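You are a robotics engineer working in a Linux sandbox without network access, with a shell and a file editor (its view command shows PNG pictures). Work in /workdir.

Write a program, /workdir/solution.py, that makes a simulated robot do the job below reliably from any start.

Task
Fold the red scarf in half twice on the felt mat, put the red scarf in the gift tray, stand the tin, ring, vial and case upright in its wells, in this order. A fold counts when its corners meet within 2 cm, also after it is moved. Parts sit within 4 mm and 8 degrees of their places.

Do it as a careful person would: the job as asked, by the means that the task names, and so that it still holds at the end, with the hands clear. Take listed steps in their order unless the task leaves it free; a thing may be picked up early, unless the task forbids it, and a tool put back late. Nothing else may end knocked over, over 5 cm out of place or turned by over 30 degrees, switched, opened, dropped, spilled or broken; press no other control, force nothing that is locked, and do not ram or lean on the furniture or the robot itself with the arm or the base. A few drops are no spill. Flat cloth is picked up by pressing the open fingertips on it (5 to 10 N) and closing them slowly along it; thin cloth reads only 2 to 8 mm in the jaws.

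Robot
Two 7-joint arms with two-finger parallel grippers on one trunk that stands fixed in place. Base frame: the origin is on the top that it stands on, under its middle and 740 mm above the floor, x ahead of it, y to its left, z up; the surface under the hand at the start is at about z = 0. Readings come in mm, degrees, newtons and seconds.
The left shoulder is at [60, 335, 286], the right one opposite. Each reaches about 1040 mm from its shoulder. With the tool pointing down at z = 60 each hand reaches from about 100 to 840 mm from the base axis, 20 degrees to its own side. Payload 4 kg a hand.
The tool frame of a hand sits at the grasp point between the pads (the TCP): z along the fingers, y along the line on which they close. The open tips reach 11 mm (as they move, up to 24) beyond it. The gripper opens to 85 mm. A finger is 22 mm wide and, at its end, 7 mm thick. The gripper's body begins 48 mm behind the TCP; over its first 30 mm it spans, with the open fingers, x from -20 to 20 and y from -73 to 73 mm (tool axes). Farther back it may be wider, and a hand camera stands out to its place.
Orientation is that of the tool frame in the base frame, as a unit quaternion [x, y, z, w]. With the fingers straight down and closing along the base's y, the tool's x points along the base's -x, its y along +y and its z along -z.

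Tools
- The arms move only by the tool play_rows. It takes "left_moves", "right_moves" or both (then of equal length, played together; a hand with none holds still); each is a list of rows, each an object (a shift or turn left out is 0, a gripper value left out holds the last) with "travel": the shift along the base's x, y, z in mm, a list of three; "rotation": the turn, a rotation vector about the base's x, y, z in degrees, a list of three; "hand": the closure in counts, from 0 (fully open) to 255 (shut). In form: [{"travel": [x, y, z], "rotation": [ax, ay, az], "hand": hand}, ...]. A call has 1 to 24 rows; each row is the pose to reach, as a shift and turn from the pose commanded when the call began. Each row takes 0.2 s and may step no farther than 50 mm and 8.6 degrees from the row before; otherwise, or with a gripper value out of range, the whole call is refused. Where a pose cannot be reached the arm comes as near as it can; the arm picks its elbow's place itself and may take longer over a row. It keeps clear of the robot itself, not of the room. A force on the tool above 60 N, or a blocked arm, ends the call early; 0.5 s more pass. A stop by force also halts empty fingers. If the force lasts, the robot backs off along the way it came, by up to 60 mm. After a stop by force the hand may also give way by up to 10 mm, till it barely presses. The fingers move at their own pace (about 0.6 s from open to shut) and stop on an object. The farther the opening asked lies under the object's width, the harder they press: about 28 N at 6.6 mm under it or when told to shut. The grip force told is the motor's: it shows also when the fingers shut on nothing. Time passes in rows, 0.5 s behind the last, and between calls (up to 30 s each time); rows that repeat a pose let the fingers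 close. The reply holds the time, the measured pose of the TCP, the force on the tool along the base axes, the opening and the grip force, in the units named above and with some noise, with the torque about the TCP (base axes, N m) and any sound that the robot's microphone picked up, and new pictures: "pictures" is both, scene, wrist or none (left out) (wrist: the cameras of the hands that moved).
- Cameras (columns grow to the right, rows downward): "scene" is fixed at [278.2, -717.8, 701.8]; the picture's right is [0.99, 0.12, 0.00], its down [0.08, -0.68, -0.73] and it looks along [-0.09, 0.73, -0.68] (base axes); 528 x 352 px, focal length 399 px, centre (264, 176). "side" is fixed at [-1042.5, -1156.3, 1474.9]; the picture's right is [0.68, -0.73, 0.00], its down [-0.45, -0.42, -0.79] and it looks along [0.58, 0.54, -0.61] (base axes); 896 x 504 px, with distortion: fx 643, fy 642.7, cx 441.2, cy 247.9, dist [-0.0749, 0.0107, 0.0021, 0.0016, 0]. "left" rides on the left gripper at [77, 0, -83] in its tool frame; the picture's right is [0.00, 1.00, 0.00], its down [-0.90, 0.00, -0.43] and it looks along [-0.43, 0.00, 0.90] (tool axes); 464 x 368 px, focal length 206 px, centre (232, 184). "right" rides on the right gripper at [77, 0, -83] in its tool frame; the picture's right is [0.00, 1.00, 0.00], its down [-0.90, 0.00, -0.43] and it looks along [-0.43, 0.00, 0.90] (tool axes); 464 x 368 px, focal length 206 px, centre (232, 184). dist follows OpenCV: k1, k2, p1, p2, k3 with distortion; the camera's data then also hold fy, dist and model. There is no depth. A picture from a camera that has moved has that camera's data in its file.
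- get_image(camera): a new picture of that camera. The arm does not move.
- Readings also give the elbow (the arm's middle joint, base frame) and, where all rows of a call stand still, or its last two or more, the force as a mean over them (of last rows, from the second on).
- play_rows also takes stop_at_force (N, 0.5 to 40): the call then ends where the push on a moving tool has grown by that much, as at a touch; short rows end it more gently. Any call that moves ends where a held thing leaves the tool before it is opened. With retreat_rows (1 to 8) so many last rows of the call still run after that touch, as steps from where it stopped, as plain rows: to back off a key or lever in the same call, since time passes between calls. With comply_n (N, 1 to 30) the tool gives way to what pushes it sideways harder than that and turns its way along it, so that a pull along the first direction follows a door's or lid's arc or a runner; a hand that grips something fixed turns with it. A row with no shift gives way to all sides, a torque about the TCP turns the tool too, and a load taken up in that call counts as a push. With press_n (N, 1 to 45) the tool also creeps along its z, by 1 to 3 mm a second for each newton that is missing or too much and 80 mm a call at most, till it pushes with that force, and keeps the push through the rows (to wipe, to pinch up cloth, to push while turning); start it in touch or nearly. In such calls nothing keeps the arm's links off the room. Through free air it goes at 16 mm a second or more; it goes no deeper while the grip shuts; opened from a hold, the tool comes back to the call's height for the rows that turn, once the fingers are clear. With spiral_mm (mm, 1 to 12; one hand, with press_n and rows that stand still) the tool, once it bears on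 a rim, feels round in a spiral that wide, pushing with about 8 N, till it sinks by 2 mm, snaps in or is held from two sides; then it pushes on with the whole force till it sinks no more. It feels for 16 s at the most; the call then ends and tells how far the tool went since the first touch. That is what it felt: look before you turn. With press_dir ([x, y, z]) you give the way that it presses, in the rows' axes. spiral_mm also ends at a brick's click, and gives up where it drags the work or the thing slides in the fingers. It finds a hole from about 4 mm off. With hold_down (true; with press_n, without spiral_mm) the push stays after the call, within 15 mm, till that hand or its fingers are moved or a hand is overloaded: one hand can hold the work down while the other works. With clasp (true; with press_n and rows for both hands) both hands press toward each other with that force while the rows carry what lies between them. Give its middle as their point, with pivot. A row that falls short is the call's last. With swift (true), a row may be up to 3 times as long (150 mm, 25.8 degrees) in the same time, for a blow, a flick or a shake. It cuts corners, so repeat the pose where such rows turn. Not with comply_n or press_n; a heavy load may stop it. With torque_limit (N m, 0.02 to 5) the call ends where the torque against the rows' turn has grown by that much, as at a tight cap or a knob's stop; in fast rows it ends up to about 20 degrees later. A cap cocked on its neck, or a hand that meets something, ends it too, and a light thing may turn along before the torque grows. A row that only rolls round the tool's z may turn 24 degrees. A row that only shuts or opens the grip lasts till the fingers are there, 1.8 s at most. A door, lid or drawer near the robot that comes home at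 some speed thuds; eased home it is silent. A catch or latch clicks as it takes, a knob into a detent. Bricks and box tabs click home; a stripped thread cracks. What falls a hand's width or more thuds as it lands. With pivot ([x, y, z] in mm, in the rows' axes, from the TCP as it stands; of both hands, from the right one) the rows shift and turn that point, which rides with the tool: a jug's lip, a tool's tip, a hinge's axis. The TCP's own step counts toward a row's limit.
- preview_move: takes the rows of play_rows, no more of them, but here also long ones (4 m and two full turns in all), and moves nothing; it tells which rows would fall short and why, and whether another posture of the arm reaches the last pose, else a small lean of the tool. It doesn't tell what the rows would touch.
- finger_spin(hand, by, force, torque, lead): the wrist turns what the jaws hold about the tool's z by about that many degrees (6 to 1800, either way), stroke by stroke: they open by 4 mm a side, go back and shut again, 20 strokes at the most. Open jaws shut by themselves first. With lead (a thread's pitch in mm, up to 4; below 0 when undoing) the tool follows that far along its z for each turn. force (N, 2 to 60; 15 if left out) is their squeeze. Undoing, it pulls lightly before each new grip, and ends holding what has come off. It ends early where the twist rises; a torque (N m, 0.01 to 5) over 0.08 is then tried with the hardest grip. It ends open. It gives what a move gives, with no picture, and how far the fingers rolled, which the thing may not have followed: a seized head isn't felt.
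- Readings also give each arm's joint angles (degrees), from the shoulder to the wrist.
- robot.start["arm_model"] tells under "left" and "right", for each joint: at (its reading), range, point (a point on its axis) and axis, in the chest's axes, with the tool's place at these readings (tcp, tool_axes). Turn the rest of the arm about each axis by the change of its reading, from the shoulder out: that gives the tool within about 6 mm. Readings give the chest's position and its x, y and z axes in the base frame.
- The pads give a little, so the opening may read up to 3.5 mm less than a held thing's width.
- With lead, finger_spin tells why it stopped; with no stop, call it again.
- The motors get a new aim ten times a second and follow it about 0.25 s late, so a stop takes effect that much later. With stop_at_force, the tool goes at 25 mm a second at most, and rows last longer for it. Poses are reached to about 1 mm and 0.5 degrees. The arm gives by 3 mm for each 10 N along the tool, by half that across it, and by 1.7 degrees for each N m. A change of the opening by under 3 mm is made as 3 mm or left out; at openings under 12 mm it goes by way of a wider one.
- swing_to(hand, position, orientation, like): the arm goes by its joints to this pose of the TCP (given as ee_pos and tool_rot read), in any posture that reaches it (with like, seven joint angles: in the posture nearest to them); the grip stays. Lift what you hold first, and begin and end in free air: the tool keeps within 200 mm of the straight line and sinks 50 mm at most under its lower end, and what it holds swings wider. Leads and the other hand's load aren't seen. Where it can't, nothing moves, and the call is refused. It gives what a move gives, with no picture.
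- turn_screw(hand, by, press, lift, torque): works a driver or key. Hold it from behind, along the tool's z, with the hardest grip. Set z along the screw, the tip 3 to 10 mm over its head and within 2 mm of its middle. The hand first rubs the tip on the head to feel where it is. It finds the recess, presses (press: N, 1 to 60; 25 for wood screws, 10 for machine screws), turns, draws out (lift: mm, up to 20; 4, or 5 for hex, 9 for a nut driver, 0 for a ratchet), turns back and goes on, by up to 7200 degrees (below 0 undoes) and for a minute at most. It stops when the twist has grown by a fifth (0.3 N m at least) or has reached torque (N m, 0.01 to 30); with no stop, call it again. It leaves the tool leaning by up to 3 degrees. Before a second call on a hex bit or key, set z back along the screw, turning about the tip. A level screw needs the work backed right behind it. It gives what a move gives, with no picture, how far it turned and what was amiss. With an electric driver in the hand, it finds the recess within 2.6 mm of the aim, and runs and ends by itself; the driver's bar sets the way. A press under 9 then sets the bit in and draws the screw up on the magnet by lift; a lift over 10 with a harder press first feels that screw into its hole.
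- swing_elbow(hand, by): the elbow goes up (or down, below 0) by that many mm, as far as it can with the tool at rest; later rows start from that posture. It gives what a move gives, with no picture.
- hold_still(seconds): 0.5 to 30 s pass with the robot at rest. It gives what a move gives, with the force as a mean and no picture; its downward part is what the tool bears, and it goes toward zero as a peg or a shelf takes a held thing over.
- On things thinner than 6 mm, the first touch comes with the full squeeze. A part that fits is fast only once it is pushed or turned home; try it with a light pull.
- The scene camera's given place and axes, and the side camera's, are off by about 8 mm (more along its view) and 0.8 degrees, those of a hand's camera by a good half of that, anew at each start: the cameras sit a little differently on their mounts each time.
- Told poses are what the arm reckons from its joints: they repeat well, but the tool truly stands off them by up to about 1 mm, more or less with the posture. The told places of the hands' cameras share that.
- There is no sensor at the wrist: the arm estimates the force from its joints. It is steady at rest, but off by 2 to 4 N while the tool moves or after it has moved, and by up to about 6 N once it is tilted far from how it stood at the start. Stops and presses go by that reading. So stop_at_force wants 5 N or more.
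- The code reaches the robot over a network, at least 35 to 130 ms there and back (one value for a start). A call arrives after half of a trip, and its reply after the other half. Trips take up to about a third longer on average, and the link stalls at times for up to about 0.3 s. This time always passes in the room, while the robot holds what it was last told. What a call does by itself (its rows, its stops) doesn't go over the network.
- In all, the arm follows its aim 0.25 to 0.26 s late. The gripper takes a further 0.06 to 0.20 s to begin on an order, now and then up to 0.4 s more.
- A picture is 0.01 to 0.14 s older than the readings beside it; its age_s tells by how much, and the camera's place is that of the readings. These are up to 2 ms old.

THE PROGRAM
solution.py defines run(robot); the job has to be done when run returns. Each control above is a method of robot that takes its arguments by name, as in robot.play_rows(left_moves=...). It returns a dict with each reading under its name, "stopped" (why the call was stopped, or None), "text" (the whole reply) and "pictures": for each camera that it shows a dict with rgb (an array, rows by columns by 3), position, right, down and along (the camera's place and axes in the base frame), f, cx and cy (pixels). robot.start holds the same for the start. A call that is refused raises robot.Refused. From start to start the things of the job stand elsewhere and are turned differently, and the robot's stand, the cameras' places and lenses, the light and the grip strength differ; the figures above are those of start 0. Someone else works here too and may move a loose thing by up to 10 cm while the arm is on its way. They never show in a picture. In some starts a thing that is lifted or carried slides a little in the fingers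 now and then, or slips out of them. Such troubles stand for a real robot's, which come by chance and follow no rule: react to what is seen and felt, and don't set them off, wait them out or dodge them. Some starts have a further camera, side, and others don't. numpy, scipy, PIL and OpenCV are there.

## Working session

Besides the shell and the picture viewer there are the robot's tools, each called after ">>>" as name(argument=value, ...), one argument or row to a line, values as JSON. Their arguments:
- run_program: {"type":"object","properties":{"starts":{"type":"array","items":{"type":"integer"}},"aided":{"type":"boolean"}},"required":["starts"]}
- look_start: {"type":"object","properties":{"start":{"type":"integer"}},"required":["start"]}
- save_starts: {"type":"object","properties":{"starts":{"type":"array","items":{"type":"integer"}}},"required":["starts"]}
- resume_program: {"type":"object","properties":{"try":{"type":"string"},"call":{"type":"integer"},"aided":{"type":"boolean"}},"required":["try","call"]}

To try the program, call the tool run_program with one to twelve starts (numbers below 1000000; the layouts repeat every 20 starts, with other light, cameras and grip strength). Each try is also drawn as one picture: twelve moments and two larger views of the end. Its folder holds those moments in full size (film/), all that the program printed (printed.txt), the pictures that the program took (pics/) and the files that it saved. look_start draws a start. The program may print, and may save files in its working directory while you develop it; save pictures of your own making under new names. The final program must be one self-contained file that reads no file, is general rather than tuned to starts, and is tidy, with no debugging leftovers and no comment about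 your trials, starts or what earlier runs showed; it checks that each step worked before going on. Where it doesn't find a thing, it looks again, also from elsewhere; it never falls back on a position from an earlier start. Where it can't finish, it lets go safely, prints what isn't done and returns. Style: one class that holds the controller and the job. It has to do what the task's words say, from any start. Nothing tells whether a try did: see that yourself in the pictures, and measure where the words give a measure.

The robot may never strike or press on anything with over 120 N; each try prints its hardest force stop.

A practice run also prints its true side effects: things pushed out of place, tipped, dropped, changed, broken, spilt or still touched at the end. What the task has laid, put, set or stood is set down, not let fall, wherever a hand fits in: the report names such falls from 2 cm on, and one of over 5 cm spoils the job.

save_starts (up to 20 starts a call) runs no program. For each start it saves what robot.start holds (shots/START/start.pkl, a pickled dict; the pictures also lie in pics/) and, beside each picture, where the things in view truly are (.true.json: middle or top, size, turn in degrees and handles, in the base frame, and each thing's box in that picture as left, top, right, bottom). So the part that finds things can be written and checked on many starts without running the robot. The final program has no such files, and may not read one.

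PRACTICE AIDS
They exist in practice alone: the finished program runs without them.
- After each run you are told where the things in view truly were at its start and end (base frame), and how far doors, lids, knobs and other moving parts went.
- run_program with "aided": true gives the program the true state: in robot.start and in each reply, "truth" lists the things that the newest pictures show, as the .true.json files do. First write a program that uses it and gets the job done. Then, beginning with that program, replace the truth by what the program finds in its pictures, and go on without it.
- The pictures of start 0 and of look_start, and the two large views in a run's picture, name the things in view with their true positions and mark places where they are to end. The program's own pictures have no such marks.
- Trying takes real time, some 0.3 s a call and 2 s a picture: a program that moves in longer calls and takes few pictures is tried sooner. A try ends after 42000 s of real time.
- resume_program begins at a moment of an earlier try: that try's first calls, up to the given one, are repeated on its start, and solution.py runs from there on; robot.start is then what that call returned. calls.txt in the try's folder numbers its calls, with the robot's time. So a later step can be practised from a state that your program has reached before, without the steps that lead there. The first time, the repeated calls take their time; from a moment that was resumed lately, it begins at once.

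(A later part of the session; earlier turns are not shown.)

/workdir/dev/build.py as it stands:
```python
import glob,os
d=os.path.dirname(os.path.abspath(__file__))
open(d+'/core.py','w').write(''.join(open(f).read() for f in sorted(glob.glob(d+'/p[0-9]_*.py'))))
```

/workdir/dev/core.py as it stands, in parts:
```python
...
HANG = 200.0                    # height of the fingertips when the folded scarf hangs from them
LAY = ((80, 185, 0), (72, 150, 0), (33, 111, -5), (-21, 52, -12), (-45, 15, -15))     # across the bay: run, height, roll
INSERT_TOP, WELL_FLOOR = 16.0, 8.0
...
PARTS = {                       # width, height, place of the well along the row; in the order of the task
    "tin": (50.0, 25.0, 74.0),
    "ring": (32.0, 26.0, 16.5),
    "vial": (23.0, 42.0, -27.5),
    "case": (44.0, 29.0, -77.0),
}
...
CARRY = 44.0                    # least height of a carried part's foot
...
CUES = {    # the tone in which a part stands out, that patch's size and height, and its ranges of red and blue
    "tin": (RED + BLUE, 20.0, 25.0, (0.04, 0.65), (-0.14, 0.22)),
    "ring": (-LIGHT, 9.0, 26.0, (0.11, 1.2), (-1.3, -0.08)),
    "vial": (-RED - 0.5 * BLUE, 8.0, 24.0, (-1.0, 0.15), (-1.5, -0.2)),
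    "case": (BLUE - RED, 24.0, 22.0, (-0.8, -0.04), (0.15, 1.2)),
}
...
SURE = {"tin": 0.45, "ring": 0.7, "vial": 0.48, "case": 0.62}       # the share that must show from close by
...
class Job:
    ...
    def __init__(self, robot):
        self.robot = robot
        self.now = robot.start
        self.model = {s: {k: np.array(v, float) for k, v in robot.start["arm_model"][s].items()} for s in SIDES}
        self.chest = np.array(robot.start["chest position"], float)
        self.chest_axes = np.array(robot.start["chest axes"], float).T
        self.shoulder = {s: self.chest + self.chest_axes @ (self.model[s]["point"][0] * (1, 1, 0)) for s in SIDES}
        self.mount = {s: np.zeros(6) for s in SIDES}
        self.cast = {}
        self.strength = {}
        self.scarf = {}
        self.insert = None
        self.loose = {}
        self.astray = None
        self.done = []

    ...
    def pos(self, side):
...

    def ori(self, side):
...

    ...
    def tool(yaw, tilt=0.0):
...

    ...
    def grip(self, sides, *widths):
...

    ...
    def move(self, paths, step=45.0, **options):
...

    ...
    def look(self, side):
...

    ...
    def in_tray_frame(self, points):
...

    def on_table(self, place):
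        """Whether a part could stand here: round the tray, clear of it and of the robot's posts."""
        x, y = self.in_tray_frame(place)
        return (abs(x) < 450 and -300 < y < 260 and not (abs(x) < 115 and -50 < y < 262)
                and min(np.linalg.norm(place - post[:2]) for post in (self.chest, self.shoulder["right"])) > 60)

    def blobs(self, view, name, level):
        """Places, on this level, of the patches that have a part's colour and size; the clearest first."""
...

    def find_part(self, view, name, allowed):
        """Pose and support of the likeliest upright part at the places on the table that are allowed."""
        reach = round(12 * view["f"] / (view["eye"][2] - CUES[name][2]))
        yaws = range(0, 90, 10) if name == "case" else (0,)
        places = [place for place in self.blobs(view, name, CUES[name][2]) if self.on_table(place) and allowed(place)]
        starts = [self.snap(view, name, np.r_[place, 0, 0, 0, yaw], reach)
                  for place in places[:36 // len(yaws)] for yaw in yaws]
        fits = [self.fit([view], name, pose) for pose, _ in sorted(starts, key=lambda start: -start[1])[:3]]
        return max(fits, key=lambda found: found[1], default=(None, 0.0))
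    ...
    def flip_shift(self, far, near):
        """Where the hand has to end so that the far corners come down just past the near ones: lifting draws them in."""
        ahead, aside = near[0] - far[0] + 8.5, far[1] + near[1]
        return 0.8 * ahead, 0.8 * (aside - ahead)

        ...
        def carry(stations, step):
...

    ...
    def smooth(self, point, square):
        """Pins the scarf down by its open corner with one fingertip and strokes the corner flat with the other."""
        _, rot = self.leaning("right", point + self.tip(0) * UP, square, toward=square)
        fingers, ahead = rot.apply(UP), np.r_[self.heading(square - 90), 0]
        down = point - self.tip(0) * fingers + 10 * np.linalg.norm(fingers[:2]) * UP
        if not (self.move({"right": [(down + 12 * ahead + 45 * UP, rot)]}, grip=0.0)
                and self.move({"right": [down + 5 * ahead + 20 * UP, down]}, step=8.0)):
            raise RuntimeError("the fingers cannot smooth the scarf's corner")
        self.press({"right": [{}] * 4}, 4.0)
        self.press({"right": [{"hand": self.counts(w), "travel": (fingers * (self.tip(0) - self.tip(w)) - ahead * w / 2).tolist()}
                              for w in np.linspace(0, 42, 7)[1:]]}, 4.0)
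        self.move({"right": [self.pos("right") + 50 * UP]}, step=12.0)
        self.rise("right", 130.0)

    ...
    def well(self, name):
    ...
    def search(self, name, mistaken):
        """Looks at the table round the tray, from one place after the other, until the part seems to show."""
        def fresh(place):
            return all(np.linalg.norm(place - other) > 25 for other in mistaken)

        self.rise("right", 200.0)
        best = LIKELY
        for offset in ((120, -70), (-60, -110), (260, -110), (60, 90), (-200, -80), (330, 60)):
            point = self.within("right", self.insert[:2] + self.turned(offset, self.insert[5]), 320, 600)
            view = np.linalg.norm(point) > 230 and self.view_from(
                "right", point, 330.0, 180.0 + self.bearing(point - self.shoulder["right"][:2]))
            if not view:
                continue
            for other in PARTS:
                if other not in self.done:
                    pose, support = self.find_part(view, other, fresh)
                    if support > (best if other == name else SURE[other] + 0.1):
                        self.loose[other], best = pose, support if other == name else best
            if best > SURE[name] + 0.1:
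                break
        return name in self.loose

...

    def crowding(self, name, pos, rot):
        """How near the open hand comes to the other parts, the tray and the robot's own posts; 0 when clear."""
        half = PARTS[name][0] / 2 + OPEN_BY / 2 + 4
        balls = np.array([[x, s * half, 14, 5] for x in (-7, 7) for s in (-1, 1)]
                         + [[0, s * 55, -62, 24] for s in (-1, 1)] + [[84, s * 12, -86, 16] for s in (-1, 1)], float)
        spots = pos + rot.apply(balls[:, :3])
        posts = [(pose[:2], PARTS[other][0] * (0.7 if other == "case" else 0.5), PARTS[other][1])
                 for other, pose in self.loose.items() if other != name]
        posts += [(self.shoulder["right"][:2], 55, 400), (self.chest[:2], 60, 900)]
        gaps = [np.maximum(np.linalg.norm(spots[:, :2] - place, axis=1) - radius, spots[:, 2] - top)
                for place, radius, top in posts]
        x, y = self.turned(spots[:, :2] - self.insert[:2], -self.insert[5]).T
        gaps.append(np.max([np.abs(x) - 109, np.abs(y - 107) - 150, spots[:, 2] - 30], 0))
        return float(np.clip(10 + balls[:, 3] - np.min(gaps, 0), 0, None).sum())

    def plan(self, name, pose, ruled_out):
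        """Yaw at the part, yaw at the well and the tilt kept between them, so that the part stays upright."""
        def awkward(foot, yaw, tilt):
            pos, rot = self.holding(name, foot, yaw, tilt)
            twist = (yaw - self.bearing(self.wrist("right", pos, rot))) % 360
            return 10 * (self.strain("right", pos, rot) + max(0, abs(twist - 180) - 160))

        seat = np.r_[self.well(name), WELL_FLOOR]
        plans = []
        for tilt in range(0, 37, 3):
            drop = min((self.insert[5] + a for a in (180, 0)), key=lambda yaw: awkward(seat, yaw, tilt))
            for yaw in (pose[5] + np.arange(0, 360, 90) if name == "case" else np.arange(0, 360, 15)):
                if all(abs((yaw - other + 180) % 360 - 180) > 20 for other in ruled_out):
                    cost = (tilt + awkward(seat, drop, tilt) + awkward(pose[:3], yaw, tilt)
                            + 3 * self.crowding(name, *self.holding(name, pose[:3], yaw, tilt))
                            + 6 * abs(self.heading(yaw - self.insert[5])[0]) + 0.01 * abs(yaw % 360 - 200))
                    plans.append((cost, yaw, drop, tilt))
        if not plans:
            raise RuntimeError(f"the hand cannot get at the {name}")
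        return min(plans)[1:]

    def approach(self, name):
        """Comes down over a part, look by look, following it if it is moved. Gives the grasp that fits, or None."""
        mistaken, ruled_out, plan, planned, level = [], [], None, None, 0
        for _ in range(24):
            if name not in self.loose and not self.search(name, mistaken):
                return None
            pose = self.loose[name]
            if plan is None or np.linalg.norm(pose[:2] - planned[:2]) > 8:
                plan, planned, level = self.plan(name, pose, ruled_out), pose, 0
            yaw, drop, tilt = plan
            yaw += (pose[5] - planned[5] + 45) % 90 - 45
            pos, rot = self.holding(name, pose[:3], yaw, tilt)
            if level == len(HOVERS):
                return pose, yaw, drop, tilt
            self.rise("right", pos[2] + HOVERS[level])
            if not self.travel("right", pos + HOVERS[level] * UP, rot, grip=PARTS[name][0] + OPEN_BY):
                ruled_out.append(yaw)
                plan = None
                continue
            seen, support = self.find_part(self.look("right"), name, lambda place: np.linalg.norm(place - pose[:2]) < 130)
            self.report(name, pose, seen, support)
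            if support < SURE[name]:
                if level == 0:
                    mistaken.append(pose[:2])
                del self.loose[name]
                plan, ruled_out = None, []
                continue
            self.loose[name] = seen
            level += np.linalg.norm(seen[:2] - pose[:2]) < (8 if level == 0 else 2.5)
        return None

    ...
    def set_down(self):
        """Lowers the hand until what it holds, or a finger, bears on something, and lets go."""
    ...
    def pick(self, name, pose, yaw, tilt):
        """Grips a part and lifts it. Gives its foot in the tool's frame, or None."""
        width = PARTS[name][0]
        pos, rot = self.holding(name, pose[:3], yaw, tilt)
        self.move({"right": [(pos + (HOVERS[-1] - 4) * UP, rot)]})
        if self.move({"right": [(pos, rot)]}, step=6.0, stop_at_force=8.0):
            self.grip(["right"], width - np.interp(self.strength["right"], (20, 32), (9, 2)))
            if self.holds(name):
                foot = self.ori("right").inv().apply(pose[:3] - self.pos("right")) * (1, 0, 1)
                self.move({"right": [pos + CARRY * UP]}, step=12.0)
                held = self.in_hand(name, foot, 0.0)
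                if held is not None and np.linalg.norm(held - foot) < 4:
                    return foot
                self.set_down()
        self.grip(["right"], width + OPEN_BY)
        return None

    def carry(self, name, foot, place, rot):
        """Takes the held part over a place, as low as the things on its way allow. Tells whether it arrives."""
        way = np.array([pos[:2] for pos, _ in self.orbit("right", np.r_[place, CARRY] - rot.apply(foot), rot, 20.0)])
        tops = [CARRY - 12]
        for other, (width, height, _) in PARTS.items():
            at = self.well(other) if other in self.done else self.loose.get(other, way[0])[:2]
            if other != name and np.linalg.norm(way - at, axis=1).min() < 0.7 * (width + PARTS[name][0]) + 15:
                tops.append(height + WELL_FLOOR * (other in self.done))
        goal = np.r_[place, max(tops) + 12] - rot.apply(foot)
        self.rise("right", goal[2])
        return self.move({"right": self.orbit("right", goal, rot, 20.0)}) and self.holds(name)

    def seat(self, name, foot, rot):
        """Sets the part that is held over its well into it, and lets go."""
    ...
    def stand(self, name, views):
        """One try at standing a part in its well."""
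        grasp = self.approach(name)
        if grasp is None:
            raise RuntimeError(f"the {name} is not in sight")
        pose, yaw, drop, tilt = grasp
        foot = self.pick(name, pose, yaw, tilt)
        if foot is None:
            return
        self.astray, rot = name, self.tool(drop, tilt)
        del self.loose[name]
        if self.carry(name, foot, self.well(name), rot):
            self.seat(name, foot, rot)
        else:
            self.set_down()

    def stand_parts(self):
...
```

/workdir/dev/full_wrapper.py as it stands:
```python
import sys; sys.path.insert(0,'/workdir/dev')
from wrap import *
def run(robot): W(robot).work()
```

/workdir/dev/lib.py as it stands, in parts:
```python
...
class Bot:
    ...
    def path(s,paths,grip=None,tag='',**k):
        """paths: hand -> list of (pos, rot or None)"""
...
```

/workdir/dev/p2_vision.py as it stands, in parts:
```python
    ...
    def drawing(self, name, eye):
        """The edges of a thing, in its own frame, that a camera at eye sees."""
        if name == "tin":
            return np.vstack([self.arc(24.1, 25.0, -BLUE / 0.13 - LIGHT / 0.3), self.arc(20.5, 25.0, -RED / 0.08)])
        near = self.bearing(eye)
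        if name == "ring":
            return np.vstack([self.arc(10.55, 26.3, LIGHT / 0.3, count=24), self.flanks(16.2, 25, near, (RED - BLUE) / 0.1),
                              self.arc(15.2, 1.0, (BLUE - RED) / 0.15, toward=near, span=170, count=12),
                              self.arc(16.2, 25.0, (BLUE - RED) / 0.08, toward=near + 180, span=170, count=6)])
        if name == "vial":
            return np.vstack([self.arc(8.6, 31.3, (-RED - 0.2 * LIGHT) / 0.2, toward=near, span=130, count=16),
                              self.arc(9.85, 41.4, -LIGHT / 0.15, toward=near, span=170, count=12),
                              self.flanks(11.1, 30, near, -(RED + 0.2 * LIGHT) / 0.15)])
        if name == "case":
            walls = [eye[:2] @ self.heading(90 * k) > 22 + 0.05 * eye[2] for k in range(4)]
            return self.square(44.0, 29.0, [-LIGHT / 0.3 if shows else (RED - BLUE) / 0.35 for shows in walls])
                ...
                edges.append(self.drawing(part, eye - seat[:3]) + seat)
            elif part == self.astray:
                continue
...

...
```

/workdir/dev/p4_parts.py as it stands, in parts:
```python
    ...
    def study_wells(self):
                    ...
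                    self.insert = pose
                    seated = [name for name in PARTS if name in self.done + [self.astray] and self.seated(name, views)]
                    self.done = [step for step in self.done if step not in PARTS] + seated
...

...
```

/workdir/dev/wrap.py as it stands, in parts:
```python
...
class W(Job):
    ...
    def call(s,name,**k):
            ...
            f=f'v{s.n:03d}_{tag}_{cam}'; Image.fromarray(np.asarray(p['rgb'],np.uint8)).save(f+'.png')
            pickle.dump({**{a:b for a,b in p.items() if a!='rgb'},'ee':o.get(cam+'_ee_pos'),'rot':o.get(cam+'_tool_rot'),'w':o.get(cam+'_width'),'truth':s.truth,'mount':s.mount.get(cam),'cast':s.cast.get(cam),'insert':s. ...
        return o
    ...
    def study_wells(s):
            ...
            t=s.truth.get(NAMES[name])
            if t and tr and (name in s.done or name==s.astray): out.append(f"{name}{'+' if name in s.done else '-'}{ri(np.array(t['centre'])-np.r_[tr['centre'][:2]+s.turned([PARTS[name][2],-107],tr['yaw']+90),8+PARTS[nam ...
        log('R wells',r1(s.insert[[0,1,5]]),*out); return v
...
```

```bash
cd /workdir && for f in runs/{056,057,109,148}_start*/log.txt; do awk -v F=$(echo $f | cut -d/ -f2) '/R wells/{p=1} p&&/left the tool/{print F, prev; print "    ",$0; getline; print "    ",$0} {prev=$0}' $f; done | sed 's/ q\[[^]]*\]//; s/ stopped in row/ row/; s/(right hand): the held.*//; s/ r[0-9]* t=[0-9.]*//' | cut -c1-210
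```

```text
056_start9 [113 pick ] r[464.1,-745.1,31.9] F[1,-1,2] w43.2 g32 case[464,-745,15]y-92t0
     [114 pick ] r[465.0,-745.5,75.0] F[3,0,1] w34.4 g0 row 4 
     [115 in_hand ] r[464.9,-745.5,75.0] F[2,0,1] w34.4 g0
057_start24 [105 carry ] r[143.7,-638.5,87.6] F[-4,2,-3] w32.0 g38 ring[144,-638,67]y179t0
     [106 carry ] r[212.1,-600.5,86.6] F[-1,0,-2] w23.6 g0 ring[181,-622,13]y167t0 row 5 
     [107 set_down ] r[212.1,-600.6,86.7] F[-1,0,-2] w30.4 g0
057_start24 [169 pick ] r[488.1,-622.8,76.9] F[-1,2,-1] w34.0 g0 case[488,-631,15]y164t0
     [170 in_hand ] r[487.5,-622.7,76.0] F[0,2,0] w34.4 g0 row 1 
     [171 set_down ] r[487.5,-622.7,75.8] F[0,2,0] w41.2 g0
057_start33 [110 carry ] r[247.3,-629.4,87.2] F[1,-1,1] w32.1 g24 ring[247,-630,67]y62t0
     [111 carry ] r[284.8,-567.3,86.1] F[0,0,1] w22.7 g0 row 6 
     [112 set_down ] r[284.6,-567.2,86.1] F[0,0,0] w30.0 g0
109_start51 [132 pick ] r[83.7,-557.5,33.3] F[-1,1,0] w31.7 g35 ring[84,-556,13]y95t0
     [133 pick ] r[83.8,-558.0,78.1] F[0,0,0] w20.9 g0 ring[86,-556,15]y105t6 row 4 
     [134 in_hand ] r[84.0,-557.9,77.9] F[0,0,0] w23.5 g0 ring[91,-557,13]y105t0
109_start59 R in_hand tin seen [0.0,0.0,0.1] 0.97 true [0.0,-0.2,0.5] tilt 0
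     [88 carry ] r[250.6,-601.0,74.6] F[-2,0,0] w41.2 g0 tin[227,-617,13]y101t0 row 6 
     [89 set_down ] r[250.4,-601.2,74.6] F[-1,0,0] w48.1 g0
109_start59 R in_hand ring seen [0.0,0.0,1.1] 0.8 true [-0.6,-0.3,-0.2] tilt 0
     [153 carry ] r[376.9,-637.0,77.6] F[1,1,1] w22.9 g0 row 4 
     [154 set_down ] r[377.2,-637.1,77.8] F[1,1,1] w30.0 g0
148_start60 [90 carry ] r[80.5,-217.9,87.2] F[0,0,-2] w49.7 g19 tin[80,-223,66]y-163t0
     [91 carry ] r[110.4,-179.6,86.5] F[0,0,0] w42.9 g0 tin[157,-216,15]y-38t177 row 7 
     [92 set_down ] r[110.5,-179.3,86.4] F[0,0,0] w49.7 g0 S[[334,-64,19],[312,-78,5],[314,-76,7],[322,-68,4]] top39 op0.19 tin[157,-218,13]y-45t180
148_start62 [92 carry ] r[546.2,-533.9,84.3] F[0,0,-1] w49.2 g18 tin[546,-534,67]y-56t0
     [93 carry ] r[504.8,-486.3,83.8] F[-1,0,-2] w46.7 g0 tin[525,-510,13]y-68t0 row 4 
     [94 set_down ] r[504.7,-486.6,84.0] F[-1,0,-1] w53.6 g0
148_start64 [122 pick ] r[565.0,-608.9,74.3] F[-2,0,1] w47.9 g2 tin[565,-609,23]y146t6
     [123 in_hand ] r[565.2,-608.9,74.2] F[-2,0,1] w42.3 g0 tin[597,-626,13]y155t0 row 1 
     [124 set_down ] r[565.1,-608.9,74.0] F[-2,0,1] w49.3 g0
148_start71 R in_hand ring seen [0.0,0.0,-0.3] 0.78 true [-0.8,0.8,-0.2] tilt 0
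     [115 carry ] r[212.8,-563.8,77.1] F[0,-1,-1] w22.9 g0 row 4 
     [116 set_down ] r[213.0,-563.8,77.0] F[0,-1,-1] w29.7 g0
```

```bash
cd /workdir && cp dev/core.py dev/core_205.py && python3 - <<'E'
def sub(p,*pairs):
    s=open(p).read()
    for a,b in pairs:
        assert s.count(a)==1,(p,a,s.count(a)); s=s.replace(a,b)
    open(p,'w').write(s)
sub('dev/p3_cloth.py',("near[0] - far[0] + 8.5","near[0] - far[0] + 12"),("np.linspace(0, 42, 7)","np.linspace(0, 38, 7)"))
sub('dev/p0_head.py',("LAY = ((80, 185, 0), (72, 150, 0), (33, 111, -5), (-21, 52, -12), (-45, 15, -15))","LAY = ((83, 185, 0), (76, 150, 0), (38, 111, -5), (-16, 52, -12), (-40, 15, -15))"),
 ("        self.astray = None\n","        self.blocked = {name: [] for name in PARTS}\n        self.astray = self.origin = None\n"))
sub('dev/p2_vision.py',
('''    def on_table(self, place):
        """Whether a part could stand here: round the tray, clear of it and of the robot's posts."""
        x, y = self.in_tray_frame(place)
        return (abs(x) < 450 and -300 < y < 260 and not (abs(x) < 115 and -50 < y < 262)
''','''    def could_stand(self, place, z):
        """Whether a part could stand here: raised in the tray, else round it and clear of the robot's posts."""
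        x, y = self.in_tray_frame(place)
        if z > 0:
            return abs(x) < 104 and -40 < y < 250
        return (abs(x) < 450 and -300 < y < 260 and not (abs(x) < 115 and -50 < y < 262)
'''),
('''    def find_part(self, view, name, allowed):
        """Pose and support of the likeliest upright part at the places on the table that are allowed."""
        reach = round(12 * view["f"] / (view["eye"][2] - CUES[name][2]))
''','''    def find_part(self, view, name, z, allowed):
        """Pose and support of the likeliest upright part with its foot at z, at the places that are allowed."""
        level = z + CUES[name][2]
        reach = round(12 * view["f"] / (view["eye"][2] - level))
'''),
("self.blobs(view, name, CUES[name][2]) if self.on_table(place) and allowed(place)]","self.blobs(view, name, level) if self.could_stand(place, z) and allowed(place)]"),
("np.r_[place, 0, 0, 0, yaw], reach)","np.r_[place, z, 0, 0, yaw], reach)"))
sub('dev/p4_parts.py',
("self.find_part(view, other, fresh)","self.find_part(view, other, 0.0, fresh)"),
('''        posts = [(pose[:2], PARTS[other][0] * (0.7 if other == "case" else 0.5), PARTS[other][1])
                 for other, pose in self.loose.items() if other != name]
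        posts += [(self.shoulder["right"][:2], 55, 400), (self.chest[:2], 60, 900)]
''','''        posts = self.others(name) + [(self.shoulder["right"][:2], 55, 400), (self.chest[:2], 60, 900)]
'''),
('''        gaps.append(np.max([np.abs(x) - 109, np.abs(y - 107) - 150, spots[:, 2] - 30], 0))
''','''        wall = np.abs(np.maximum(np.abs(x) - 107, np.abs(y - 107) - 148)) - 2
        gaps.append(np.maximum(wall, spots[:, 2] - 30))
'''),
('''    def crowding(self, name, pos, rot):
''','''    def others(self, name):
        """Place, radius and top of the other parts, as far as they are known."""
        feet = {**self.loose, **{other: np.r_[self.well(other), WELL_FLOOR] for other in PARTS if other in self.done}}
        return [(foot[:2], PARTS[other][0] * (0.7 if other == "case" else 0.5), foot[2] + PARTS[other][1])
                for other, foot in feet.items() if other != name]

    def crowding(self, name, pos, rot):
'''),
('''    def plan(self, name, pose, ruled_out):
        """Yaw at the part, yaw at the well and the tilt kept between them, so that the part stays upright."""
''','''    def goal(self, name, pose):
        """Where a part goes: into its well, or first back to the table if it has come to rest elsewhere in the tray."""
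        return self.origin if pose[2] > 0 else np.r_[self.well(name), WELL_FLOOR]

    def plan(self, name, pose):
        """Yaw at the part, yaw at its goal and the tilt kept between them, so that the part stays upright."""
'''),
("        seat = np.r_[self.well(name), WELL_FLOOR]\n        plans = []","        seat, plans = self.goal(name, pose), []"),
("for other in ruled_out):","for other in self.blocked[name]):"),
("mistaken, ruled_out, plan, planned, level = [], [], None, None, 0","mistaken, plan, planned, level = [], None, None, 0"),
("self.plan(name, pose, ruled_out), pose, 0","self.plan(name, pose), pose, 0"),
("                ruled_out.append(yaw)\n","                self.blocked[name].append(yaw)\n"),
('''            seen, support = self.find_part(self.look("right"), name, lambda place: np.linalg.norm(place - pose[:2]) < 130)
''','''            seen, support = self.find_part(self.look("right"), name, pose[2],
                                           lambda place: np.linalg.norm(place - pose[:2]) < 130)
'''),
("            if support < SURE[name]:\n","            if support < SURE[name] - 0.15 * (pose[2] > 0):\n"),
("plan, ruled_out = None, []","plan, self.blocked[name] = None, []"),
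('''        if self.move({"right": [(pos, rot)]}, step=6.0, stop_at_force=8.0):
            self.grip(["right"], width - np.interp(self.strength["right"], (20, 32), (9, 2)))
''','''        if not self.move({"right": [(pos, rot)]}, step=6.0, stop_at_force=8.0):
            self.blocked[name].append(yaw)
        else:
            self.grip(["right"], width - np.interp(self.strength["right"], (20, 32), (9, 2)))
'''),
('''        tops = [CARRY - 12]
        for other, (width, height, _) in PARTS.items():
            at = self.well(other) if other in self.done else self.loose.get(other, way[0])[:2]
            if other != name and np.linalg.norm(way - at, axis=1).min() < 0.7 * (width + PARTS[name][0]) + 15:
                tops.append(height + WELL_FLOOR * (other in self.done))
        goal = np.r_[place, max(tops) + 12] - rot.apply(foot)
''','''        tops = [top for at, radius, top in self.others(name)
                if np.linalg.norm(way - at, axis=1).min() < radius + 0.7 * PARTS[name][0] + 20]
        tops += [height for other, (_, height, _) in PARTS.items() if other not in (name, *self.done, *self.loose)]
        goal = np.r_[place, max([CARRY] + [top + 12 for top in tops])] - rot.apply(foot)
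'''),
('''        grasp = self.approach(name)
''','''        if name == self.astray and name not in self.loose:
            pose, support = max((self.find_part(view, name, INSERT_TOP - 2, lambda place: True) for view in views),
                                key=lambda found: found[1])
            if support > SURE[name] - 0.15:
                self.loose[name] = pose
        grasp = self.approach(name)
'''),
('''        self.astray, rot = name, self.tool(drop, tilt)
        del self.loose[name]
        if self.carry(name, foot, self.well(name), rot):
            self.seat(name, foot, rot)
        else:
            self.set_down()
''','''        goal, rot = self.goal(name, pose), self.tool(drop, tilt)
        self.astray, self.blocked[name] = name, []
        del self.loose[name]
        if pose[2] == 0:
            self.origin = pose[:3]
        if self.carry(name, foot, goal[:2], rot) and pose[2] == 0:
            self.seat(name, foot, rot)
        else:
            self.loose[name] = np.r_[(self.pos("right") + self.ori("right").apply(foot))[:2], 0, 0, 0, drop]
            self.set_down()
'''))
E
python3 dev/build.py; cp dev/full_wrapper.py solution.py; python3 -c "import sys; sys.path.insert(0,'dev'); import core"
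```

```text
(no output)
```

```bash
cd /workdir && cat > ed.py <<'E'
def sub(p,*pairs):
    s=open(p).read()
    for a,b in pairs:
        assert s.count(a)==1,(p,a,s.count(a)); s=s.replace(a,b)
    open(p,'w').write(s)
E
python3 - <<'E'
from ed import sub
sub('dev/p0_head.py',("        self.astray = self.origin = None\n","        self.handled = set()\n        self.origin = None\n"))
sub('dev/p2_vision.py',("elif part == self.astray:","elif part in self.handled:"))
sub('dev/p4_parts.py',("if name in self.done + [self.astray] and","if name in self.handled and"),
("if name == self.astray and name not in self.loose:","if name in self.handled:"),
("        self.astray, self.blocked[name] = name, []\n","        self.handled.add(name)\n        self.blocked[name] = []\n"))
sub('dev/wrap.py',("'astray':s.astray","'handled':set(s.handled)"),("(name in s.done or name==s.astray)","name in s.handled"))
E
grep -n astray dev/p*.py dev/wrap.py; python3 dev/build.py
```

```text
(no output)
```

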